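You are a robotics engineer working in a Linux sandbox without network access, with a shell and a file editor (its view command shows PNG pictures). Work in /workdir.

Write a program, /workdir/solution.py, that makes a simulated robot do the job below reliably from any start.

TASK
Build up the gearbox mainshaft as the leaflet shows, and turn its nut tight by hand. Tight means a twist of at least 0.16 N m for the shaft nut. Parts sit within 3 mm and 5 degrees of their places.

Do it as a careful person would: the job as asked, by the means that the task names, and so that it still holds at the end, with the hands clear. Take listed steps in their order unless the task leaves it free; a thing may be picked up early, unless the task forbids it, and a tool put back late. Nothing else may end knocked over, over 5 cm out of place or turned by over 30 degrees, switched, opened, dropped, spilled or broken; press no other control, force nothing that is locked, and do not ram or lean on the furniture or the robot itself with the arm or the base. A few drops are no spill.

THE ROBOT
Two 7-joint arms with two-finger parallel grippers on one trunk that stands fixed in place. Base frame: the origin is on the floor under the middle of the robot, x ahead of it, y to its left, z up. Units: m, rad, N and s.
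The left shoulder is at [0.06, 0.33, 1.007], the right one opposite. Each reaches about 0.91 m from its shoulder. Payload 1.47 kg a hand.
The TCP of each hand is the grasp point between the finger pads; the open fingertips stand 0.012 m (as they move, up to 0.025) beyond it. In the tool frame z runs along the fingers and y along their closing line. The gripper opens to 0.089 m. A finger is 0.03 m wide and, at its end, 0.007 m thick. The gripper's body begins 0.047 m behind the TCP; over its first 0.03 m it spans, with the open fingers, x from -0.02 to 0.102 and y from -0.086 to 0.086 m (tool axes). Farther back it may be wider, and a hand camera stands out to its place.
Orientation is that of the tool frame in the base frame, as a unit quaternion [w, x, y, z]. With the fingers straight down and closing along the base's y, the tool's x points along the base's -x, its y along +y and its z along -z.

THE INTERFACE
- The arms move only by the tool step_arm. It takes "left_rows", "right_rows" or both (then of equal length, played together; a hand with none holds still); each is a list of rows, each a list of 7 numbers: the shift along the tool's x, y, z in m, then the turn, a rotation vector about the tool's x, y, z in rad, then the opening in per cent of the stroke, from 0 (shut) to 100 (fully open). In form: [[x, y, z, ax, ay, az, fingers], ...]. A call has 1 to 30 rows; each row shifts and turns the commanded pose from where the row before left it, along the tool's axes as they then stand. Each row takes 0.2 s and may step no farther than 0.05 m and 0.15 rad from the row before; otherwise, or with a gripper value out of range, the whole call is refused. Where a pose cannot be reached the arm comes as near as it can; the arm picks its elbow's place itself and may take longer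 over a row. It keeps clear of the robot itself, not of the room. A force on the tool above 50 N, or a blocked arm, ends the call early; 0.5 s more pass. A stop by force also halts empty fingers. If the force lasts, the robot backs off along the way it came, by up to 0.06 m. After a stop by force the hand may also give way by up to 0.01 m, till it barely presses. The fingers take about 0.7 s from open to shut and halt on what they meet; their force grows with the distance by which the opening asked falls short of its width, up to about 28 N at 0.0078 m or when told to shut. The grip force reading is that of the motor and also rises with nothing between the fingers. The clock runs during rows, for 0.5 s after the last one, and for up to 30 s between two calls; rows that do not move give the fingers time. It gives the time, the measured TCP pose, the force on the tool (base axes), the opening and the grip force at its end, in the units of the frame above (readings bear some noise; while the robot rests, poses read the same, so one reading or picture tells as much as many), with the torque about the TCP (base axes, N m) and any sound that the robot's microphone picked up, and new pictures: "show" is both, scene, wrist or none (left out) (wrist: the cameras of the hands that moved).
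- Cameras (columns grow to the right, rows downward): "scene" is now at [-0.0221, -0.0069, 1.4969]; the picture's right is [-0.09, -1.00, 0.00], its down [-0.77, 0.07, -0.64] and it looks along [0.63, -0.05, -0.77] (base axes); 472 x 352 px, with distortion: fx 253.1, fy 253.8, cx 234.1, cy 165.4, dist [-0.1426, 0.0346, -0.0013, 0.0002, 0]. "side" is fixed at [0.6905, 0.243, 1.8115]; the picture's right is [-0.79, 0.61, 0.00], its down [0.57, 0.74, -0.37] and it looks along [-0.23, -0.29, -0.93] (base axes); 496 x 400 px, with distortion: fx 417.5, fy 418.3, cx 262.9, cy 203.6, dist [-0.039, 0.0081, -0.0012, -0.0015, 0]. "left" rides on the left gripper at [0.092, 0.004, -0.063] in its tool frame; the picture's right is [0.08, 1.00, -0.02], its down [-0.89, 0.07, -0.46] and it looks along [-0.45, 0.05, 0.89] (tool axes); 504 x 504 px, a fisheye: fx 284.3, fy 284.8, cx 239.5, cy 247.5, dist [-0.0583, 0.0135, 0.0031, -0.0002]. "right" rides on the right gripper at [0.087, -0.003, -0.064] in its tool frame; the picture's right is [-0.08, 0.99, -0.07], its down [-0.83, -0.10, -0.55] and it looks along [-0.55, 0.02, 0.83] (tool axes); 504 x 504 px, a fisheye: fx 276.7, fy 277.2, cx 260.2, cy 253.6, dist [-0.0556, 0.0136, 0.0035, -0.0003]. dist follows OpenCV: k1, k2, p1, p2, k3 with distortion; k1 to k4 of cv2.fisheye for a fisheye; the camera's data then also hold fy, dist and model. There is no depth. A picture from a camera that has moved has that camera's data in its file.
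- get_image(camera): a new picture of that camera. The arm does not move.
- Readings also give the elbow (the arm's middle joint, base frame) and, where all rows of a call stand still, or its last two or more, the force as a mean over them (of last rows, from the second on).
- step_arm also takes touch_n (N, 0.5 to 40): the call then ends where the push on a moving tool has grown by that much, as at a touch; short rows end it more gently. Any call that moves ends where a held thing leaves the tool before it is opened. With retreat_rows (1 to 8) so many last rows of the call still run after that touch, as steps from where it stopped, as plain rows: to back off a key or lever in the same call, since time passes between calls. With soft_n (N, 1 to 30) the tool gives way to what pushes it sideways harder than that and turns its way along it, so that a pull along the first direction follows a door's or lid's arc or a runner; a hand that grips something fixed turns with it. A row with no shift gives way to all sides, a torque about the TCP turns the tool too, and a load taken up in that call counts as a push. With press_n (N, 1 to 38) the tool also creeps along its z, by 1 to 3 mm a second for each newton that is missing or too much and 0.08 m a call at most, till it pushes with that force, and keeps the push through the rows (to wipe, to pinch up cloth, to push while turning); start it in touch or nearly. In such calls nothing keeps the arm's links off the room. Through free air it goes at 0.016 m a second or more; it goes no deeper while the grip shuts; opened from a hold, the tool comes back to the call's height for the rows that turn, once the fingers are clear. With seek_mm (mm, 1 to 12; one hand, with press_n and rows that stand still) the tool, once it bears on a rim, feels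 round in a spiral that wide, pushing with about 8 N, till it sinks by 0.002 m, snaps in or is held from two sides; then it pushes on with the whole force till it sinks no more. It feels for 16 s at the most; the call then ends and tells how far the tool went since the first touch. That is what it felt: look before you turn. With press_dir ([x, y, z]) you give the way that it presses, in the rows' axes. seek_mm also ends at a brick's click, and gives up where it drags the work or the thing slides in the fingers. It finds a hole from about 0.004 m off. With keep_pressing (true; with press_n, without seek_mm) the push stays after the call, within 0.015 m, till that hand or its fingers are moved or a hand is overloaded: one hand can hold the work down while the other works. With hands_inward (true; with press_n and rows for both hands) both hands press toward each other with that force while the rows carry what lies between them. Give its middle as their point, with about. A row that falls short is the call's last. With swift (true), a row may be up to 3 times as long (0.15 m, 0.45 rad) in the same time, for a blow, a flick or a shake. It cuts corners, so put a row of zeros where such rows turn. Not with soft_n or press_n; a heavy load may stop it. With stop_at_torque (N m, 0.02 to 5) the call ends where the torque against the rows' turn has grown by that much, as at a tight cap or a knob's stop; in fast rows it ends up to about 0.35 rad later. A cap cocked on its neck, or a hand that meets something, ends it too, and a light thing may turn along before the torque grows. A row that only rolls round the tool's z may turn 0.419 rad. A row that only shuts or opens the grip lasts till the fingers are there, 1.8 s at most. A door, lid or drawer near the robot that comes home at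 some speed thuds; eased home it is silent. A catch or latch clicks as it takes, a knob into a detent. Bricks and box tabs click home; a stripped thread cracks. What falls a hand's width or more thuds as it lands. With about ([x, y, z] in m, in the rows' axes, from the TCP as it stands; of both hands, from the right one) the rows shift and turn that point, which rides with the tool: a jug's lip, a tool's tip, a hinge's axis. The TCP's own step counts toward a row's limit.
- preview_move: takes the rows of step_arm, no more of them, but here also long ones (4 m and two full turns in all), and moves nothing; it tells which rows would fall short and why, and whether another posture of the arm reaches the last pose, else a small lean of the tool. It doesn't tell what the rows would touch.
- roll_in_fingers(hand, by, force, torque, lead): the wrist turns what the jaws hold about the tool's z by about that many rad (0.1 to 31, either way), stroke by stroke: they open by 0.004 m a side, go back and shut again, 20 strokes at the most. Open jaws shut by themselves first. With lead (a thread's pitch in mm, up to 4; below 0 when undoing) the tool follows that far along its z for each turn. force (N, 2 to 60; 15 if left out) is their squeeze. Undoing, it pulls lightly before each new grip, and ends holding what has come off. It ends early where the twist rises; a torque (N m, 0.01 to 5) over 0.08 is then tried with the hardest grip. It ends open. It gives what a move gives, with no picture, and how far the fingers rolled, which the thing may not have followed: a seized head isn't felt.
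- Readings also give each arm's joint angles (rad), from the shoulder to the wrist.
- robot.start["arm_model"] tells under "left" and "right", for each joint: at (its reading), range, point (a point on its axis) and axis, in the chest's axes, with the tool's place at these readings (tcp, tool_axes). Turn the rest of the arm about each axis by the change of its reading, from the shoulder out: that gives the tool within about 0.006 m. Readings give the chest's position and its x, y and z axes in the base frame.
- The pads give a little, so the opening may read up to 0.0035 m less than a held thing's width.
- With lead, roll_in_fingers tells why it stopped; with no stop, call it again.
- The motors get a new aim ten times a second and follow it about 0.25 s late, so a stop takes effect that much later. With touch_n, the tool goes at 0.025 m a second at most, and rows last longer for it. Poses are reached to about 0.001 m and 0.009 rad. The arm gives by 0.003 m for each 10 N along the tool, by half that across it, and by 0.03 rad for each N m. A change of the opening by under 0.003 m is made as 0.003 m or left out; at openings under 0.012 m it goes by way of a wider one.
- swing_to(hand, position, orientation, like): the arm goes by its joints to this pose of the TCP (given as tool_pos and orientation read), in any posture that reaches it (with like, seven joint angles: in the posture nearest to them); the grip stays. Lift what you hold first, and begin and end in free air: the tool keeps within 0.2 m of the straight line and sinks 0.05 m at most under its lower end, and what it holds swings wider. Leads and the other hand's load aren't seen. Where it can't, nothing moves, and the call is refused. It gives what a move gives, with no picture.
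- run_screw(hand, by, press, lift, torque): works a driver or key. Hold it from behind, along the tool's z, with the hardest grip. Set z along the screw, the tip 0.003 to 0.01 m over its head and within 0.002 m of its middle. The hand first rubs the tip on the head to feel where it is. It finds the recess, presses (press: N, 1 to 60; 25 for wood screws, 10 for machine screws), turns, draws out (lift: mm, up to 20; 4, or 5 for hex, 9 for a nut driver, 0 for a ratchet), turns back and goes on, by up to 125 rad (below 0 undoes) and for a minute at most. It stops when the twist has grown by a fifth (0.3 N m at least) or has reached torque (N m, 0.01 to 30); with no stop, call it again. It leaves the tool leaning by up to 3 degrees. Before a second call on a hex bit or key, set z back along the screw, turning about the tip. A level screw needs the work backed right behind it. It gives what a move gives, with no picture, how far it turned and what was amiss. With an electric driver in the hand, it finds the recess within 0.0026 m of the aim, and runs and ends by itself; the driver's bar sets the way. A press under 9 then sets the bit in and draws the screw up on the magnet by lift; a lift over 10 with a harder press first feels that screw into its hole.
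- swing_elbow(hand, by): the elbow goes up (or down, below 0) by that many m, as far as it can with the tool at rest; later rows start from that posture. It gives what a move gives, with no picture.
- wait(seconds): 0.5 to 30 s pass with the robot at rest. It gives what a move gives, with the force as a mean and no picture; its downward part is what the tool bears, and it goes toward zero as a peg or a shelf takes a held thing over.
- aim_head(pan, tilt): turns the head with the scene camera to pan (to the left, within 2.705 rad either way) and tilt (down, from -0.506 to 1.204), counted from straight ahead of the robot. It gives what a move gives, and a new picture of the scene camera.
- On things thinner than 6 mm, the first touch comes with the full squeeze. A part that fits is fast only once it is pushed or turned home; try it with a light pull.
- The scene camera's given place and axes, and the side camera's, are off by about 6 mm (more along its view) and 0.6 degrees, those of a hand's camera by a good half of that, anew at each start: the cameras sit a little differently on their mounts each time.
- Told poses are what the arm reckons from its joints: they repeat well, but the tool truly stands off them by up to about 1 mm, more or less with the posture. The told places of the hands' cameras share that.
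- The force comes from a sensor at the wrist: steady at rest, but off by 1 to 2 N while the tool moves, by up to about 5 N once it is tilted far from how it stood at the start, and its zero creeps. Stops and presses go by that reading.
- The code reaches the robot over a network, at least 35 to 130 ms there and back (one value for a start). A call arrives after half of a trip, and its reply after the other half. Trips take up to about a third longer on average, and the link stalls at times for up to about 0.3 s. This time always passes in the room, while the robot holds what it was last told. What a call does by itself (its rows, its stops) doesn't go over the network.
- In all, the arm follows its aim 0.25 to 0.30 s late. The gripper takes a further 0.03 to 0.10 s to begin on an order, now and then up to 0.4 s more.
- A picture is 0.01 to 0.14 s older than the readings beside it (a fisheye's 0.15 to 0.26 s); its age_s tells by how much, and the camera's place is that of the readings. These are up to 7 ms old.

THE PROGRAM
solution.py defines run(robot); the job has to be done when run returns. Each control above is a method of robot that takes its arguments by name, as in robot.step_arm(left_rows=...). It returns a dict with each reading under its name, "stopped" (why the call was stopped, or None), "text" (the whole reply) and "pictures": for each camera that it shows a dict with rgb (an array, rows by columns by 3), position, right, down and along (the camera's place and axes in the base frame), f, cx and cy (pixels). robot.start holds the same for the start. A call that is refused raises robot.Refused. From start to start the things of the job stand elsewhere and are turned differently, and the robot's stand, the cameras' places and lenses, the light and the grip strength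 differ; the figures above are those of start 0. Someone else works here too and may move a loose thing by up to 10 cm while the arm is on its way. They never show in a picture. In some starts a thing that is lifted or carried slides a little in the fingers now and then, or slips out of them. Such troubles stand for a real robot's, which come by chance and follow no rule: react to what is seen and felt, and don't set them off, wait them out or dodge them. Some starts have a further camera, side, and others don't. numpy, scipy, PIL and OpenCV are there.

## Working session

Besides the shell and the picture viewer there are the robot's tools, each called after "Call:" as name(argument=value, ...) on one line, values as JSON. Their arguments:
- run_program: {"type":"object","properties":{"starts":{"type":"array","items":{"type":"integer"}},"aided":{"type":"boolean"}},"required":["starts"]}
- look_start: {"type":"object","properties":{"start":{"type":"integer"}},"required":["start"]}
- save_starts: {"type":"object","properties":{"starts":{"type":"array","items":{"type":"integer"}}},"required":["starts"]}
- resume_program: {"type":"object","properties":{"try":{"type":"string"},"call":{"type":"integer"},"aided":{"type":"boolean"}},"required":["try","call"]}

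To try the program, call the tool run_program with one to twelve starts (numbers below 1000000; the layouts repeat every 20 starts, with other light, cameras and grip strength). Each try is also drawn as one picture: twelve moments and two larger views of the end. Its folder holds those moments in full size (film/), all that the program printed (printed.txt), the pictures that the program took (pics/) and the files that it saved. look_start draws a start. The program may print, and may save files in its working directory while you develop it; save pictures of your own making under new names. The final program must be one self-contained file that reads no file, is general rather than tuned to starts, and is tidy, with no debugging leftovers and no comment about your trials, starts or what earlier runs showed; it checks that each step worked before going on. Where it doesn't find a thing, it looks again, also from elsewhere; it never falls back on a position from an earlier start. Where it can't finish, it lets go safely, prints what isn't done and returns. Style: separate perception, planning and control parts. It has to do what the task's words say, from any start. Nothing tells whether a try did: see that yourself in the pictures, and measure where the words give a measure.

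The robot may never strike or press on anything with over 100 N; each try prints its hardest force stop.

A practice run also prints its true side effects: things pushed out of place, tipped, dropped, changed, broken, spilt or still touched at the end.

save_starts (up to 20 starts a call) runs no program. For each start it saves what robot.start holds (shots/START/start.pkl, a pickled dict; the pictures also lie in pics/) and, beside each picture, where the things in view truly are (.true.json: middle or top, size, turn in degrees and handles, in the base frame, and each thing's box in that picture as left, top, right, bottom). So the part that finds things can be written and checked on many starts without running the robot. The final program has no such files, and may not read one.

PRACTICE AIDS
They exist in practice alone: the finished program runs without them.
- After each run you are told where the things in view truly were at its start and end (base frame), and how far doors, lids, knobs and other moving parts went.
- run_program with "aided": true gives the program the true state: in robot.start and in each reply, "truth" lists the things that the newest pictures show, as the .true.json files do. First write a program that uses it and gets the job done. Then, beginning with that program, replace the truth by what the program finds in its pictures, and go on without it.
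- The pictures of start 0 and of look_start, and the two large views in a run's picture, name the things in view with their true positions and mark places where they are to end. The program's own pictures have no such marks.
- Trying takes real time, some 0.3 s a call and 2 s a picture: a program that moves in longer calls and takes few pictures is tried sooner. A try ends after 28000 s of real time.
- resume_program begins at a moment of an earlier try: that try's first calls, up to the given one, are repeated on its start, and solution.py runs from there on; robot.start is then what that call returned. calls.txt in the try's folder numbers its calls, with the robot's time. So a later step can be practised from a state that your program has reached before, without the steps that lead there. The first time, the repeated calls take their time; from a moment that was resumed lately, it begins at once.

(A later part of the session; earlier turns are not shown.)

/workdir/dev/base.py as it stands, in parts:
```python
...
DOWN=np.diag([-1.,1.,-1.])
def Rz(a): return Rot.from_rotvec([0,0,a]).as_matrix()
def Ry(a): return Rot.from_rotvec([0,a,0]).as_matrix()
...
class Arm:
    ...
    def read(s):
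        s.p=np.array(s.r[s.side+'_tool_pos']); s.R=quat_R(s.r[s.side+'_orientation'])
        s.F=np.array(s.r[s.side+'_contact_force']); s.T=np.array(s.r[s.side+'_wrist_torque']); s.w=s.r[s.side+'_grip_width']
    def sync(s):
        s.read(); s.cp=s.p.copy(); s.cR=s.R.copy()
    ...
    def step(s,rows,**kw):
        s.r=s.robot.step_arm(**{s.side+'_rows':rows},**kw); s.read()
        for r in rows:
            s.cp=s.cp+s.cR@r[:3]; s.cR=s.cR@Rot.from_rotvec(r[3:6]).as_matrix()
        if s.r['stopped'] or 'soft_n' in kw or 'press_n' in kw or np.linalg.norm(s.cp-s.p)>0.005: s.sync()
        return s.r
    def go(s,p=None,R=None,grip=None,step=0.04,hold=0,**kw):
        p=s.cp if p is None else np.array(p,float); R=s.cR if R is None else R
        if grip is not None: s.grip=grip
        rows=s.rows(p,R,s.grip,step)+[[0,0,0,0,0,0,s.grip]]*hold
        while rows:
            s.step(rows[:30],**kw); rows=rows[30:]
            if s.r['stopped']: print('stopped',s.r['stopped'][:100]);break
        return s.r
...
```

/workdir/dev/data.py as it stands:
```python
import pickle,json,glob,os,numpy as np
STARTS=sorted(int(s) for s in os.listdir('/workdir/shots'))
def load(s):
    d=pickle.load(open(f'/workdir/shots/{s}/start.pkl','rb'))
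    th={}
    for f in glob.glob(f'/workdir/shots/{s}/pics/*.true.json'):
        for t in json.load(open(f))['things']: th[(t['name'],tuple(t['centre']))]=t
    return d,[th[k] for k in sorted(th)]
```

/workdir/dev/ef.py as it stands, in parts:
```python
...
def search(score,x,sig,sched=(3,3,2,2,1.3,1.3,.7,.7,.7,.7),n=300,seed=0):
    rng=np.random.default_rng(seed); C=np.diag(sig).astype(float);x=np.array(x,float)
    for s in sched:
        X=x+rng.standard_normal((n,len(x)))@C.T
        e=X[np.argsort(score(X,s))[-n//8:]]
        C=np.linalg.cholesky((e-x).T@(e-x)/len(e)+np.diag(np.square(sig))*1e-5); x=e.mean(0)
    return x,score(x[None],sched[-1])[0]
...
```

View /workdir/dev/a.png

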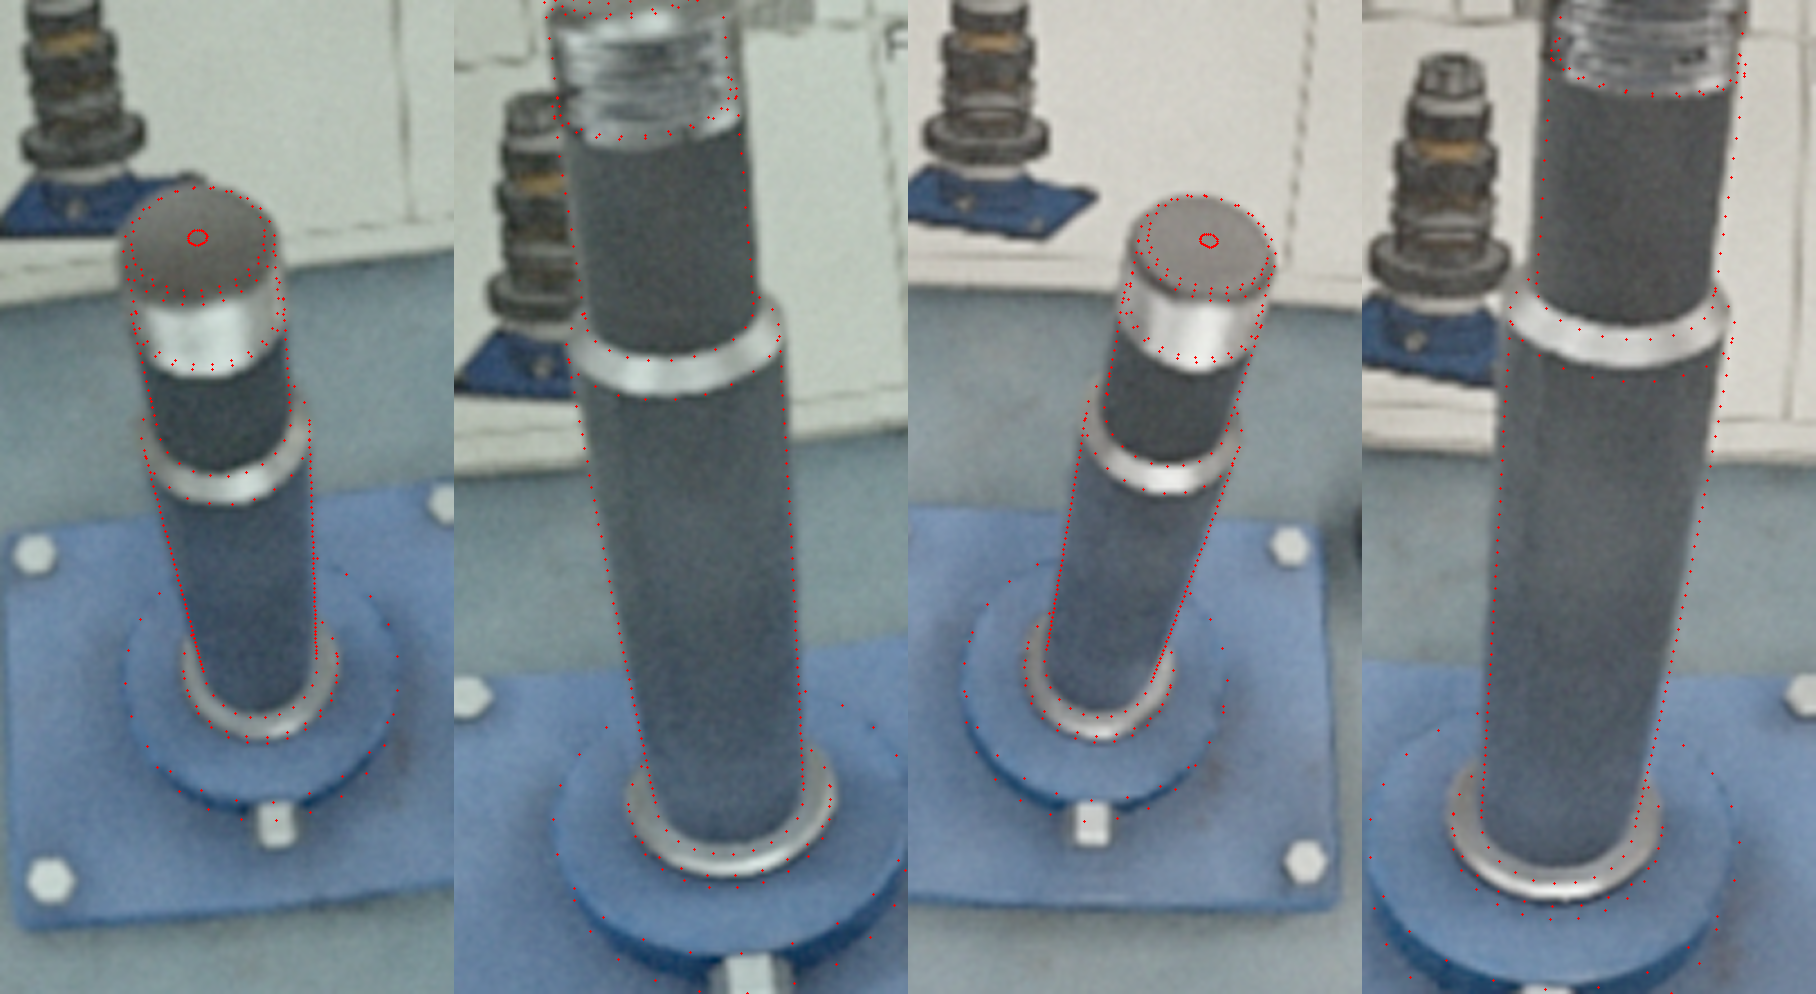

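```bash
cd /workdir; python3 - <<'E'
s=open('dev/base.py').read()
s=s.replace("np.linalg.norm(s.cp-s.p)>0.005: s.sync()\n","np.linalg.norm(s.cp-s.p)>0.005: s.sync()\n        elif not kw: s.cp=s.cp+0.4*(s.p-s.cp); s.cR=Rot.from_rotvec(0.4*Rot.from_matrix(s.R@s.cR.T).as_rotvec()).as_matrix()@s.cR\n")
open('dev/base.py','w').write(s)
E
cat > dev/e4.py <<'E'

def reach(w):
    a=0.035465-(0.0889-w)/2
    return 0.012+np.sqrt(0.055**2-a*a)-0.042039
np.set_printoptions(precision=2,suppress=True)
S=np.array([0.6135,-0.1173,0.7412]); Z=0.7412; TOP=0.160; UP=np.array([0,0,1.])
def turn(a,p,yaw,tilt,g=None):
    y0=getattr(a,'yaw',0); n=int(abs(yaw-y0)/2)+1; p0=a.cp.copy()
    for i in range(1,n+1): a.go(p0+(np.array(p)-p0)*i/n,Rz(y0+(yaw-y0)*i/n)@Ry(-tilt)@DOWN,g)
    a.yaw=yaw
def pick(a,c,d,yaw,tilt,u):
    Y=Rz(yaw); R=Y@Ry(-tilt)@DOWN
    off=R.T@(Y[:,0]*u-0.0005*UP)+[0.015 if tilt else 0,0,reach(d-0.001)]
    p=np.array([c[0],c[1],Z])-R@off
    g=min(100,(d+0.016)/0.089*100)
    turn(a,[p[0],p[1],0.95],yaw,tilt,g)
    a.go(p+0.02*UP,R);a.go(p,R);a.step([[0,0,0,0,0,0,0]]*2); a.grip=0
    print('grip',a.w,a.F)
    a.go(p+0.18*UP,R,step=0.02);print('lift',a.w,a.F)
    return off,g
def run(robot):
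    r=Arm(robot,'right');l=Arm(robot,'left')
    T=robot.start['truth']; seat=0.030
    def true(n):
        return [(t['centre'],t['tilt'],t['foot_top_z'],t['yaw']) for t in robot.get_image(camera='side')['truth'] if t['name']==n]
    plan=[('large bearing',l,0,.66,.003),('large gear',r,0,.66,.003),('synchro ring',r,0,.66,.001),('synchro hub',l,-.3,.66,.003),('synchro ring',r,-4.4,0,0),
      ('medium gear',r,-.3,0,0),('bronze spacer',r,-.8,0,0),('small gear',r,0,0,0),('small bearing',r,-4.4,0,0),('shaft nut',r,0,0,0)]
    for n,a,yaw,tilt,u in plan:
        t=[t for t in T if t['name']==n][0];T.remove(t);c=t['centre'];d=t['size'][0]
        print('=====',n,a.r['clock'])
        if n=='shaft nut':
            off,g=pick(l,c,d,0,0,0);c=[0.5,0.05];p=np.array([*c,Z])-DOWN@off
            l.go(p+0.1*UP);l.go(p+0.005*UP);l.go(p);l.go(grip=g,hold=1);l.go(p+0.2*UP);l.go([0.4,0.35,1.0])
        off,g=pick(a,c,d,yaw,tilt,u)
        if a.w<0.01: return
        R=Ry(-tilt)@DOWN; p=S-R@off
        turn(a,p+0.18*UP,0,tilt); a.go(p+(TOP+0.004)*UP,R,hold=2); F0=a.F.copy();print('true',true(n))
        if a.w<0.01: return
        goal=seat-(0.0038 if n=='synchro ring' else 0)
        for z in np.arange(TOP-0.008,goal-0.018,-0.012):
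            a.go(p+z*UP,R,step=0.003,touch_n=5);print('  ',round(z*1e3),(a.p-p)*1e3,a.F-F0,a.T,a.w)
            if a.r['stopped']: break
        print('goal',goal,[k for k in a.r if 'sound' in k or 'hear' in k])
        if (a.p-p)[2]>goal+0.004:
            a.step([[0,0,0,0,0,0,0]]*5,press_n=10,seek_mm=4,press_dir=list(map(float,-R[2])));print('seek',(a.p-p)*1e3,a.F-F0,a.r['text'].split('head pan')[1])
            if n!='shaft nut':
                a.go([a.p[0],a.p[1],p[2]+goal-0.004],R,step=0.003,touch_n=6);print('  ',(a.p-p)*1e3,a.F-F0,a.T,a.w)
        if n=='shaft nut':
            for i in range(2):
                a.r=robot.roll_in_fingers(hand=a.side,by=31,lead=1.5,torque=0.25);a.sync();print((a.p-p)*1e3,a.r['text'].split('head pan')[1],true(n))
        elif n!='synchro ring': seat+=t['size'][2]
        a.go(grip=g,hold=1);a.go([a.p[0],a.p[1],0.95]);turn(a,[0.45,0.3 if a is l else -0.35,1.0],0,0)
        print('true',true(n))
E
cat dev/base.py dev/e4.py > solution.py
```

```text
(no output)
```

Call:
run_program(starts=[0], aided=true)

```text
start 0: the program ran to its end; ended at 14 s after 8 calls; force stops 0; side effects: none; picture: runs/007_start0/film.png
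truly, at the start (base frame, m): large bearing middle [0.573, 0.292, 0.748], turned 165.0 degrees; large gear middle [0.566, -0.267, 0.754], turned 69.0 degrees; synchro hub middle [0.524, -0.015, 0.753], turned 173.0 degrees; medium gear middle [0.642, -0.419, 0.752], turned 76.0 degrees; bronze spacer middle [0.57, 0.058, 0.747], turned 49.0 degrees; small gear middle [0.453, 0.114, 0.748], turned 10.0 degrees; small bearing middle [0.66, -0.205, 0.747], turned 107.0 degrees; synchro ring middle [0.486, -0.131, 0.745], turned 129.0 degrees; synchro ring middle [0.643, -0.309, 0.745], turned -148.0 degrees; shaft nut middle [0.726, 0.189, 0.748], turned -156.0 degrees
truly, at the end (base frame, m): large bearing middle [0.592, 0.13, 0.748], turned 176.0 degrees; large gear middle [0.566, -0.267, 0.754], turned 69.0 degrees; synchro hub middle [0.524, -0.015, 0.753], turned 173.0 degrees; medium gear middle [0.642, -0.419, 0.752], turned 76.0 degrees; bronze spacer middle [0.57, 0.058, 0.747], turned 49.0 degrees; small gear middle [0.453, 0.114, 0.748], turned 10.0 degrees; small bearing middle [0.66, -0.205, 0.747], turned 107.0 degrees; synchro ring middle [0.486, -0.131, 0.745], turned 129.0 degrees; synchro ring middle [0.643, -0.309, 0.745], turned -148.0 degrees; shaft nut middle [0.726, 0.189, 0.748], turned -156.0 degrees; mainshaft leaflet middle [0.831, -0.123, 0.877], turned -88.0 degrees
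===== large bearing 0.0
grip 0.0491 [-0.4 -0.5  0.5]
lift 0.0491 [ 0.3 -0.2 -1.6]
stopped stopped in row 6 (left hand): the held thing left the tool; the commanded pose is now the measured o
true [([0.592, 0.13, 0.748], 0, [0.741, 0.756], 176.0)]
```

```bash
cd /workdir; python3 - <<'E'
s=open('dev/e4.py').read()
a=s.index("        off,g=pick(a,c,d,yaw,tilt,u)");b=s.index("        goal=seat")
s=s[:a]+'''        for k in range(4):
            off,g=pick(a,c,d,yaw,tilt,u)
            R=Ry(-tilt)@DOWN; p=S-R@off
            turn(a,p+0.18*UP,0,tilt); a.go(p+(TOP+0.004)*UP,R,hold=2) if a.w>0.01 else a.go([0.45,0.3 if a is l else -0.35,1.0]); F0=a.F.copy();tr=true(n);print('true',tr)
            if a.w>0.01: break
            c=[x[0] for x in tr if x[0][2]<0.77][0]
        else: return
'''+s[b:]
open('dev/e4.py','w').write(s)
E
cat dev/base.py dev/e4.py > solution.py
```

```text
(no output)
```

Call:
run_program(starts=[0], aided=true)

```text
start 0: the program crashed; ended at 538 s after 240 calls; force stops 2, the hardest at 51 N; side effects: none; picture: runs/008_start0/film.png
truly, at the start (base frame, m): large bearing middle [0.573, 0.292, 0.748], turned 165.0 degrees; large gear middle [0.566, -0.267, 0.754], turned 69.0 degrees; synchro hub middle [0.524, -0.015, 0.753], turned 173.0 degrees; medium gear middle [0.642, -0.419, 0.752], turned 76.0 degrees; bronze spacer middle [0.57, 0.058, 0.747], turned 49.0 degrees; small gear middle [0.453, 0.114, 0.748], turned 10.0 degrees; small bearing middle [0.66, -0.205, 0.747], turned 107.0 degrees; synchro ring middle [0.486, -0.131, 0.745], turned 129.0 degrees; synchro ring middle [0.643, -0.309, 0.745], turned -148.0 degrees; shaft nut middle [0.726, 0.189, 0.748], turned -156.0 degrees
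truly, at the end (base frame, m): 
d): the force on the tool changed by as much as was asked; the commanded 
   116 [ -0.2   -0.2  119.75] [0.1 0.1 0.2] [-0.03 -0.01  0.01] 0.0331
goal 0.114 []
seek [-0.5  -0.2  88.55] [0.1 0.3 0.8] , tilt: [-0.086, 0.883]
stopped in row 5 (right hand): it sank and bears again, or is held from two sides; the commanded pose is now the measured one
   [ -0.6   -0.3  110.35] [-0.1  0.   0. ] [-0.01 -0.03  0.  ] 0.0331
true [([0.613, -0.117, 0.802], 0, [0.797, 0.808], 103.0)]
===== small gear 441.8
grip 0.0437 [-1.1 -0.2  2.6]
lift 0.0437 [-0.2  0.1 -1.6]
true [([0.614, -0.116, 0.91], 0, [0.904, 0.917], 11.0)]
   152 [ -0.3    0.3  151.88] [0.  0.  0.1] [-0.04 -0.04  0.01] 0.0437
stopped stopped in row 4 (right hand): the force on the tool changed by as much as was asked; the commanded 
   140 [ -0.6    0.1  146.78] [0.2 0.  0.1] [-0.05 -0.01  0.01] 0.0437
goal 0.126 []
seek [ -1.7   -0.5  122.58] [0.6 0.1 1.1] , tilt: [-0.086, 0.883]
stopped in row 5 (right hand): it sank and bears again, or is held from two sides; the commanded pose is now the measured one
   [ -1.2   -0.5  123.08] [1.  1.8 1.7] [0.03 0.   0.02] 0.0437
true [([0.614, -0.117, 0.87], 0, [0.863, 0.877], 13.0)]
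===== small bearing 473.2
grip 0.0402 [ 0.2 -0.1  6.3]
lift 0.0402 [-0.1  0.5 -0.9]
true [([0.613, -0.117, 0.906], 0, [0.901, 0.912], -3.0)]
   152 [  0.2    0.   152.35] [-0.1  0.   0.2] [-0.04 -0.05  0.02] 0.0402
   140 [  0.4   -0.1  139.85] [ 0.1 -0.1  0.2] [-0.02 -0.03  0.02] 0.0402
stopped stopped in row 3 (right hand): the force on the tool changed by as much as was asked; the commanded 
   128 [  0.3    0.2  138.95] [-0.1 -0.4  0.9] [-0.02 -0.02  0.01] 0.0402
goal 0.139 []
true [([0.614, -0.116, 0.882], 0, [0.876, 0.888], -3.0)]
===== shaft nut 506.3
grip 0.0 [ 0.8 -0.2 -0.3]
lift 0.0 [ 0.3 -0.3 -0.4]
stopped stopped in row 1 (left hand): the force on the tool passed its limit at 51 N (the readings are from 
stopped stopped in row 1 (right hand): the force on the tool passed its limit at 50 N (the readings are from
grip 0.0 [ 0.   0.3 -0.3]
lift 0.0 [ 0.2  0.2 -0.2]
true []
Traceback (most recent call last):
  File "solution.py", line 120, in run
    c=[x[0] for x in tr if x[0][2]<0.77][0]
      ~~~~~~~~~~~~~~~~~~~~~~~~~~~~~~~~~~^^^
IndexError: list index out of range
```

```bash
cd /workdir; head -120 runs/008_start0/printed.txt | cut -c1-130
```

```text
===== large bearing 0.0
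grip 0.0491 [ 0.1 -0.9  0. ]
lift 0.0491 [ 0.7  0.  -1.5]
true [([0.61, -0.072, 0.927], 0, [0.92, 0.935], 165.0)]
   152 [ -6.62  41.1  174.85] [ 0.  -0.5  0.3] [0.06 0.07 0.06] 0.0491
   140 [ -6.92  37.9  171.55] [-0.2 -0.3  0.3] [0.03 0.05 0.04] 0.0491
   128 [ -7.32  35.3  166.15] [ 0.  -0.8  0.6] [0.09 0.09 0.09] 0.0491
   116 [ -7.82  31.8  159.05] [ 0.  -0.4  1.4] [-0.01  0.07  0.03] 0.0491
stopped stopped in row 3 (left hand): the force on the tool changed by as much as was asked; the commanded p
   104 [ -7.92  30.8  158.95] [-0.2 -0.6  1.7] [-0.01  0.07  0.03] 0.0491
goal 0.03 []
seek [ -9.42  37.   151.75] [-0.4  0.1  2. ] , tilt: [-0.086, 0.883]
stopped in row 5 (left hand): it sank and bears again, or is held from two sides; the commanded pose is now the measured one
stopped stopped in row 3 (left hand): the force on the tool changed by as much as was asked; the commanded p
   [ -9.72  37.2  151.45] [-1.5  0.7  1.5] [0.01 0.05 0.02] 0.0491
true [([0.619, -0.051, 0.754], 14, [0.739, 0.77], -134.0)]
===== large gear 0.0
grip 0.0753 [-1.4 -1.4  0.2]
lift 0.0753 [ 0.   0.  -3.8]
true [([0.588, -0.2, 0.934], 0, [0.921, 0.947], 70.0)]
   152 [-26.45 -83.6  179.34] [-0.1  0.1  0. ] [-0.2  -0.24  0.16] 0.0753
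   140 [-26.45 -83.6  179.34] [-0.1  0.  -0.1] [-0.2  -0.24  0.16] 0.0753
   128 [-26.45 -83.6  179.34] [0. 0. 0.] [-0.19 -0.23  0.17] 0.0753
   116 [-26.45 -83.6  179.34] [0. 0. 0.] [-0.2  -0.22  0.17] 0.0753
   104 [-26.45 -83.6  179.34] [0.1 0.  0.1] [-0.2  -0.21  0.17] 0.0753
   92 [-26.45 -83.7  179.34] [0.1 0.  0. ] [-0.2  -0.22  0.17] 0.0753
   80 [-26.45 -83.7  179.34] [0.  0.2 0.1] [-0.22 -0.22  0.15] 0.0753
   68 [-26.45 -83.7  179.34] [-0.1  0.1  0.1] [-0.21 -0.24  0.17] 0.0753
   56 [-26.45 -83.7  179.44] [ 0.  -0.2  0.2] [-0.18 -0.21  0.18] 0.0753
   44 [-26.45 -83.7  179.44] [ 0.  -0.1  0.1] [-0.19 -0.23  0.18] 0.0753
   32 [-26.45 -83.7  179.44] [-0.1 -0.2  0.2] [-0.18 -0.24  0.19] 0.0753
goal 0.044 []
seek [-26.15 -83.6   99.94] [ 2.6 -0.4  2.3] , tilt: [-0.086, 0.883]
   [-25.15 -83.9   40.34] [ 2.5 -0.3  2.4] [-0.05 -0.02  0.02] 0.0753
true [([0.586, -0.214, 0.758], 6, [0.74, 0.775], 70.0)]
===== synchro ring 155.7
grip 0.0495 [ 0.1  0.3 -0.2]
lift 0.0491 [-0.1  0.3 -0.2]
true [([0.495, -0.13, 0.925], 1, [0.921, 0.929], 126.0), ([0.643, -0.309, 0.745], 0, [0.741, 0.749], -148.0)]
   152 [-119.22  -13.5   180.45] [ 0.  -0.1  0.1] [-0.03 -0.06  0.03] 0.0491
   140 [-119.22  -13.5   180.45] [-0.1 -0.1  0.1] [-0.03 -0.07  0.02] 0.0491
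   128 [-119.22  -13.5   180.45] [ 0.  -0.2  0.1] [-0.03 -0.05  0.02] 0.0491
   116 [-119.22  -13.5   180.45] [ 0.  -0.1  0.1] [-0.03 -0.05  0.02] 0.0491
   104 [-119.22  -13.5   180.45] [ 0.1 -0.2  0.1] [-0.02 -0.05  0.03] 0.0491
   92 [-119.22  -13.5   180.45] [0.1 0.  0. ] [-0.04 -0.06  0.01] 0.0491
   80 [-119.22  -13.5   180.45] [-0.1 -0.1 -0.1] [-0.03 -0.08  0.02] 0.0491
   68 [-115.52  -13.5   177.35] [-2.3 -1.1  2. ] [ 0.13 -0.07  0.2 ] 0.0491
   56 [-115.52  -13.5   177.35] [-2.3 -1.2  2.1] [ 0.13 -0.07  0.2 ] 0.0491
goal 0.06520000000000001 []
seek [-123.32  -12.9    96.65] [ 0.1  0.2 -0.1] , tilt: [-0.086, 0.883]
   [-123.42  -13.2    60.95] [ 0.2 -0.3  0. ] [-0.02 -0.04  0.03] 0.0491
true [([0.492, -0.131, 0.745], 0, [0.741, 0.749], 126.0), ([0.643, -0.309, 0.745], 0, [0.741, 0.749], -148.0)]
===== synchro hub 30.8
grip 0.0 [ 0.7 -0.3  0.1]
lift 0.0 [ 0.6 -0.3  0.1]
true [([0.524, -0.015, 0.753], 0, [0.741, 0.765], 173.0)]
grip 0.055 [ 0.4 -0.4  0.2]
lift 0.055 [ 0.8 -0.5 -1.8]
true [([0.595, -0.094, 0.932], 0, [0.92, 0.944], -173.0)]
   152 [-19.31  23.6  176.52] [ 0.1  0.  -0.2] [0.06 0.1  0.05] 0.055
   140 [-19.11  21.8  170.72] [0.  0.2 0.1] [0.04 0.11 0.03] 0.055
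   128 [-17.71  21.7  165.42] [0.5 0.2 0. ] [0.03 0.16 0.03] 0.055
   116 [-16.91  19.8  160.22] [-0.2 -0.2 -0.2] [0.08 0.06 0.07] 0.055
stopped stopped in row 3 (left hand): the force on the tool changed by as much as was asked; the commanded p
   104 [-16.41  19.   159.72] [ 0.4 -0.1  1.7] [0.03 0.12 0.06] 0.055
goal 0.069 []
seek [-25.41  21.5  149.12] [-0.1  0.3 -0.2] , tilt: [-0.086, 0.883]
stopped in row 5 (left hand): it sank and bears again, or is held from two sides; the commanded pose is now the measured one
stopped stopped in row 3 (left hand): the force on the tool changed by as much as was asked; the commanded p
   [-24.81  21.8  149.02] [-0.8 -0.1  1.4] [0.01 0.02 0.03] 0.0542
true [([0.474, 0.029, 0.753], 180, [0.741, 0.765], -16.0)]
===== synchro ring 272.0
grip 0.0491 [-0.2 -0.2  0. ]
lift 0.0491 [-0.1  0.2 -0.9]
stopped stopped in row 11 (right hand): the held thing left the tool; the commanded pose is now the measured
true [([0.492, -0.131, 0.745], 0, [0.741, 0.749], 126.0), ([0.615, -0.116, 0.768], 0, [0.764, 0.772], 108.0)]
grip 0.0495 [-0.1  0.  -0.3]
lift 0.0495 [-0.3  0.2 -0.8]
true [([0.612, -0.117, 0.91], 0, [0.906, 0.914], 18.0), ([0.615, -0.116, 0.768], 0, [0.764, 0.772], 108.0)]
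   152 [  0.    -0.5  152.17] [0.1 0.2 0.2] [-0.03 -0.05  0.02] 0.0495
   140 [ -0.1    0.   139.77] [0.1 0.2 0.5] [-0.03 -0.04  0.01] 0.0495
   128 [  0.4    0.1  128.37] [0.3 0.1 0.2] [-0.01  0.    0.01] 0.0495
   116 [ -0.2    0.1  116.17] [0.2 0.2 0.2] [-0.02 -0.03  0.01] 0.0495
   104 [  0.     0.   103.87] [0.2 0.1 0.3] [-0.02 -0.03  0.02] 0.0495
   92 [ 0.1  -0.4  92.17] [0.1 0.1 0.1] [-0.01 -0.04  0.01] 0.0495
stopped stopped in row 3 (right hand): the force on the tool changed by as much as was asked; the commanded 
   80 [-0.2  -0.1  90.37] [-0.1  0.   0.8] [-0.02 -0.03  0.01] 0.0495
goal 0.0892 []
true [([0.613, -0.117, 0.776], 0, [0.772, 0.78], 16.0), ([0.615, -0.116, 0.768], 0, [0.764, 0.772], 109.0)]
===== medium gear 384.1
grip 0.055 [-0.3  0.1  0. ]
lift 0.055 [-0.3  0.  -2. ]
true [([0.613, -0.117, 0.916], 0, [0.905, 0.927], 94.0)]
   152 [  0.     0.   152.57] [-0.1  0.1  0.3] [-0.01 -0.05  0.01] 0.055
   140 [ -0.6   -0.3  140.87] [0.  0.  0.4] [ 0.   -0.02  0.01] 0.055
   128 [ -0.3    0.2  128.07] [0.  0.  0.1] [ 0.   -0.03  0.02] 0.055
   116 [  0.3    0.   116.47] [2.5 0.  0.2] [-0.01 -0.1   0.02] 0.055
   104 [  0.3   -0.2  105.17] [ 2.8 -0.1  1.4] [ 0.   -0.09  0.01] 0.055
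   92 [ 0.4  -0.1  93.37] [ 3.3 -0.1  1. ] [-0.03 -0.04  0.02] 0.055
stopped stopped in row 3 (right hand): the force on the tool changed by as much as was asked; the commanded 
   80 [ 0.2  -0.3  91.07] [ 0.  -1.2  2.3] [ 0.03 -0.06  0.04] 0.055
goal 0.093 []
true [([0.613, -0.117, 0.786], 0, [0.776, 0.797], 106.0)]
===== bronze spacer 412.2
grip 0.0331 [-0.2  0.1 -0.1]
lift 0.0331 [ 0.   0.2 -0.7]
true [([0.613, -0.117, 0.911], 0, [0.906, 0.917], 95.0)]
   152 [ -0.4   -0.4  151.75] [0.2 0.1 0.5] [-0.02  0.    0.01] 0.0331
   140 [ -0.1   -0.1  140.15] [0.  0.2 0.3] [-0.04 -0.03  0.01] 0.0331
   128 [  0.4   -0.8  127.85] [-0.1  0.   0.3] [-0.03 -0.05  0.01] 0.0331
stopped stopped in row 4 (right hand): the force on the tool changed by as much as was asked; the commanded 
   116 [ -0.2   -0.2  119.75] [0.1 0.1 0.2] [-0.03 -0.01  0.01] 0.0331
goal 0.114 []
seek [-0.5  -0.2  88.55] [0.1 0.3 0.8] , tilt: [-0.086, 0.883]
stopped in row 5 (right hand): it sank and bears again, or is held from two sides; the commanded pose is now the measured one
   [ -0.6   -0.3  110.35] [-0.1  0.   0. ] [-0.01 -0.03  0.  ] 0.0331
true [([0.613, -0.117, 0.802], 0, [0.797, 0.808], 103.0)]
===== small gear 441.8
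grip 0.0437 [-1.1 -0.2  2.6]
lift 0.0437 [-0.2  0.1 -1.6]
```

View /workdir/runs/008_start0/film.png

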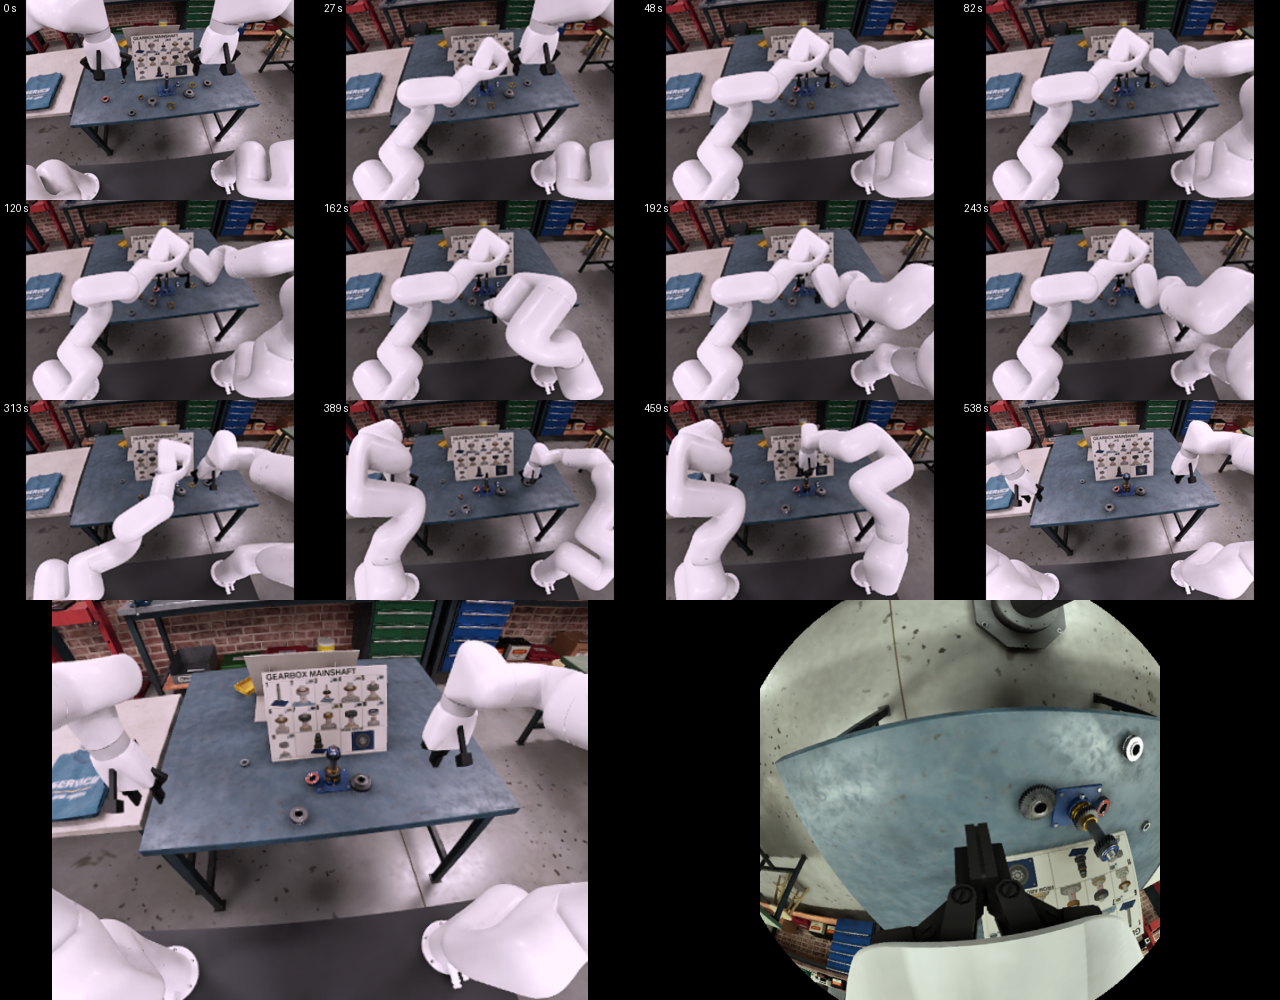

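```bash
cd /workdir/dev; cat > kin.py <<'E'
class Chain:
    def __init__(s,start,side):
        m=start['arm_model'][side]; A=np.array(start['chest axes']); o=np.array(start['chest position'])
        s.at=np.array(m['at']); s.lim=np.array(m['range']); s.pt=np.array(m['point'])@A+o; s.ax=np.array(m['axis'])@A
        s.ax/=np.linalg.norm(s.ax,axis=1,keepdims=True)
        s.tcp=np.array(m['tcp'])@A+o; s.tool=(np.array(m['tool_axes'])@A).T
    def fk(s,q):
        R=np.eye(3);t=np.zeros(3);pts=[];axs=[]
        for p,a,Q in zip(s.pt,s.ax,Rot.from_rotvec(s.ax*(q-s.at)[:,None]).as_matrix()):
            pts.append(R@p+t);axs.append(R@a); t=t+R@(p-Q@p);R=R@Q
        p=R@s.tcp+t;pts=np.array(pts);axs=np.array(axs)
        return p,R@s.tool,np.vstack([np.cross(axs,p-pts).T,axs.T]),pts
    def ik(s,q,p,R,n=4,W=np.ones(7)):
        for i in range(n):
            p0,R0,J,_=s.fk(q); e=np.r_[p-p0,Rot.from_matrix(R@R0.T).as_rotvec()]
            J=J*W
            q=q+W*(J.T@np.linalg.solve(J@J.T+1e-5*np.eye(6),e))
        return q
    def follow(s,q,p,R,n=15,W=np.ones(7)):
        p0,R0,_,_=s.fk(q);rv=Rot.from_matrix(R0.T@R).as_rotvec()
        for t in np.linspace(0,1,n)[1:]: q=s.ik(q,p0+(p-p0)*t,R0@Rot.from_rotvec(rv*t).as_matrix(),W=W)
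        return q
E
cat > t11.py <<'E'
from base import *
from data import *
import re
exec(open('kin.py').read())
np.set_printoptions(precision=2,suppress=True,linewidth=150)
d,T=load(0);C=Chain(d,'right')
Q=[np.array(d['right_joint angles'])]
for l in open('../runs/002_start0/printed.txt'):
    m=re.search(r'\] (\[[-\d., ]+\]) [\d.]+$',l)
    if m: Q.append(np.array(eval(m.group(1))))
for l in open('../runs/006_start0/printed.txt'):
    if l.startswith('[') and l.count(',')==6: Q.append(np.array(eval(l)))
for a,b in zip(Q[:26],Q[1:27]):
    p,R,_,_=C.fk(b);print(p,b,C.follow(a,p,R)-b)
E
python3 t11.py
```

```text
[ 0.71 -0.13  1.04] [ 1.05  0.34 -0.78  1.82 -0.04  0.36 -2.72] [ 0.03  0.01 -0.03  0.    0.04 -0.   -0.02]
[ 0.82 -0.03  1.02] [ 0.53  1.13 -0.45  0.42  0.16  1.04 -2.72] [ 0.01 -0.   -0.05  0.01  0.05 -0.   -0.01]
[ 0.86 -0.13  1.01] [ 0.37  1.11 -0.33  0.46  0.15  1.01 -2.88] [ 0.01  0.01 -0.07 -0.01  0.07  0.01 -0.02]
[ 0.86 -0.25  1.02] [ 0.22  0.83 -0.19  0.95  0.1   0.78 -3.06] [ 0.06  0.01 -0.11 -0.    0.11  0.01 -0.05]
[ 0.81 -0.    0.98] [ 0.56  1.03 -0.25  0.69 -0.08  0.9  -2.62] [ 0.02  0.   -0.05  0.    0.05 -0.   -0.02]
[ 0.81 -0.12  0.98] [ 0.47  0.72 -0.26  1.24 -0.03  0.61 -2.79] [-0.02 -0.    0.03 -0.   -0.03  0.    0.02]
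[ 0.81 -0.25  0.98] [ 0.16  0.6  -0.06  1.43 -0.07  0.51 -2.97] [ 0.1   0.01 -0.12  0.    0.13 -0.   -0.08]
[ 0.6  -0.25  1.02] [ 0.17  0.03 -0.01  1.96 -0.06  0.86 -2.95] [ 0.03  0.   -0.03  0.    0.   -0.   -0.  ]
[ 0.51 -0.12  0.99] [ 0.31  0.07  0.13  1.91 -0.01  1.17 -2.69] [ 0.01 -0.   -0.01  0.    0.   -0.   -0.  ]
[ 0.61 -0.12  0.97] [ 0.27  0.41  0.11  1.5  -0.04  1.24 -2.75] [ 0.01 -0.   -0.01  0.    0.   -0.   -0.  ]
[ 0.53 -0.12  0.88] [ 0.28  0.25  0.15  1.99 -0.05  0.9  -2.69] [ 0.02 -0.   -0.02  0.    0.01 -0.   -0.  ]
[ 0.53 -0.12  0.88] [ 0.41  0.07 -0.01  2.4  -1.09  0.25 -1.73] [ 0.01 -0.   -0.01  0.    0.   -0.   -0.  ]
[ 0.57 -0.27  0.8 ] [ 0.24  0.37 -0.12  2.07  0.06  0.7  -3.06] [-0.22 -0.    0.23 -0.   -0.13  0.    0.09]
[ 0.52 -0.01  0.8 ] [ 0.52  0.51  0.08  1.85 -0.05  0.77 -2.52] [ 0.08 -0.   -0.09  0.    0.06 -0.   -0.04]
[ 0.64 -0.42  0.8 ] [-0.71  0.73  0.69  1.69 -0.56  0.94 -2.95] [ 0.62 -0.13 -0.75  0.03  0.6  -0.1  -0.37]
[0.57 0.06 0.8 ] [ 0.14  0.93  0.75  1.39 -0.66  1.09 -2.14] [ 0.02 -0.02 -0.04  0.    0.04 -0.02 -0.02]
[0.45 0.11 0.8 ] [ 0.22  0.78  0.78  1.66 -0.64  0.97 -1.91] [-0.02  0.01  0.02 -0.   -0.02  0.01  0.01]
[ 0.48 -0.13  0.8 ] [-0.39  0.4   0.84  2.21 -0.47  0.71 -2.38] [-0.06  0.03  0.07 -0.   -0.06  0.02  0.04]
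[ 0.64 -0.31  0.8 ] [-0.53  0.71  0.69  1.71 -0.55  0.92 -2.77] [ 0.01 -0.01 -0.02  0.    0.02 -0.01 -0.01]
[ 0.62 -0.12  0.94] [ 0.94  0.58 -0.77  1.5   0.42  1.23 -3.03] [-1.18  0.02  1.58 -0.   -0.86  0.01  0.52]
[ 0.62 -0.12  0.94] [ 1.1   0.7  -1.03  1.49  0.61  1.3  -1.73] [-0.01 -0.01  0.02  0.   -0.01 -0.01  0.01]
[ 0.62 -0.12  0.93] [ 1.19  0.84 -1.23  1.47  0.79  1.39 -0.42] [ 0.01  0.01 -0.02 -0.    0.02  0.01 -0.01]
[ 0.62 -0.12  0.94] [ 1.23  0.98 -1.41  1.46  0.96  1.49  0.91] [ 0.  0. -0. -0.  0.  0. -0.]
[ 0.62 -0.12  0.94] [ 1.47  0.85 -1.21  1.66  0.14  1.01 -1.76] [ 0.04  0.73 -0.61 -0.07  0.91  0.39  5.79]
[ 0.62 -0.12  0.94] [ 1.41  0.32 -1.04  2.2  -0.08  0.18 -2.59] [ 0.  0. -0.  0.  0. -0. -0.]
[ 0.62 -0.11  0.94] [ 0.02  0.17  0.33  2.24 -0.15  0.08 -3.07] [ 0.68  0.   -0.63 -0.01  0.52  0.01 -0.41]
```

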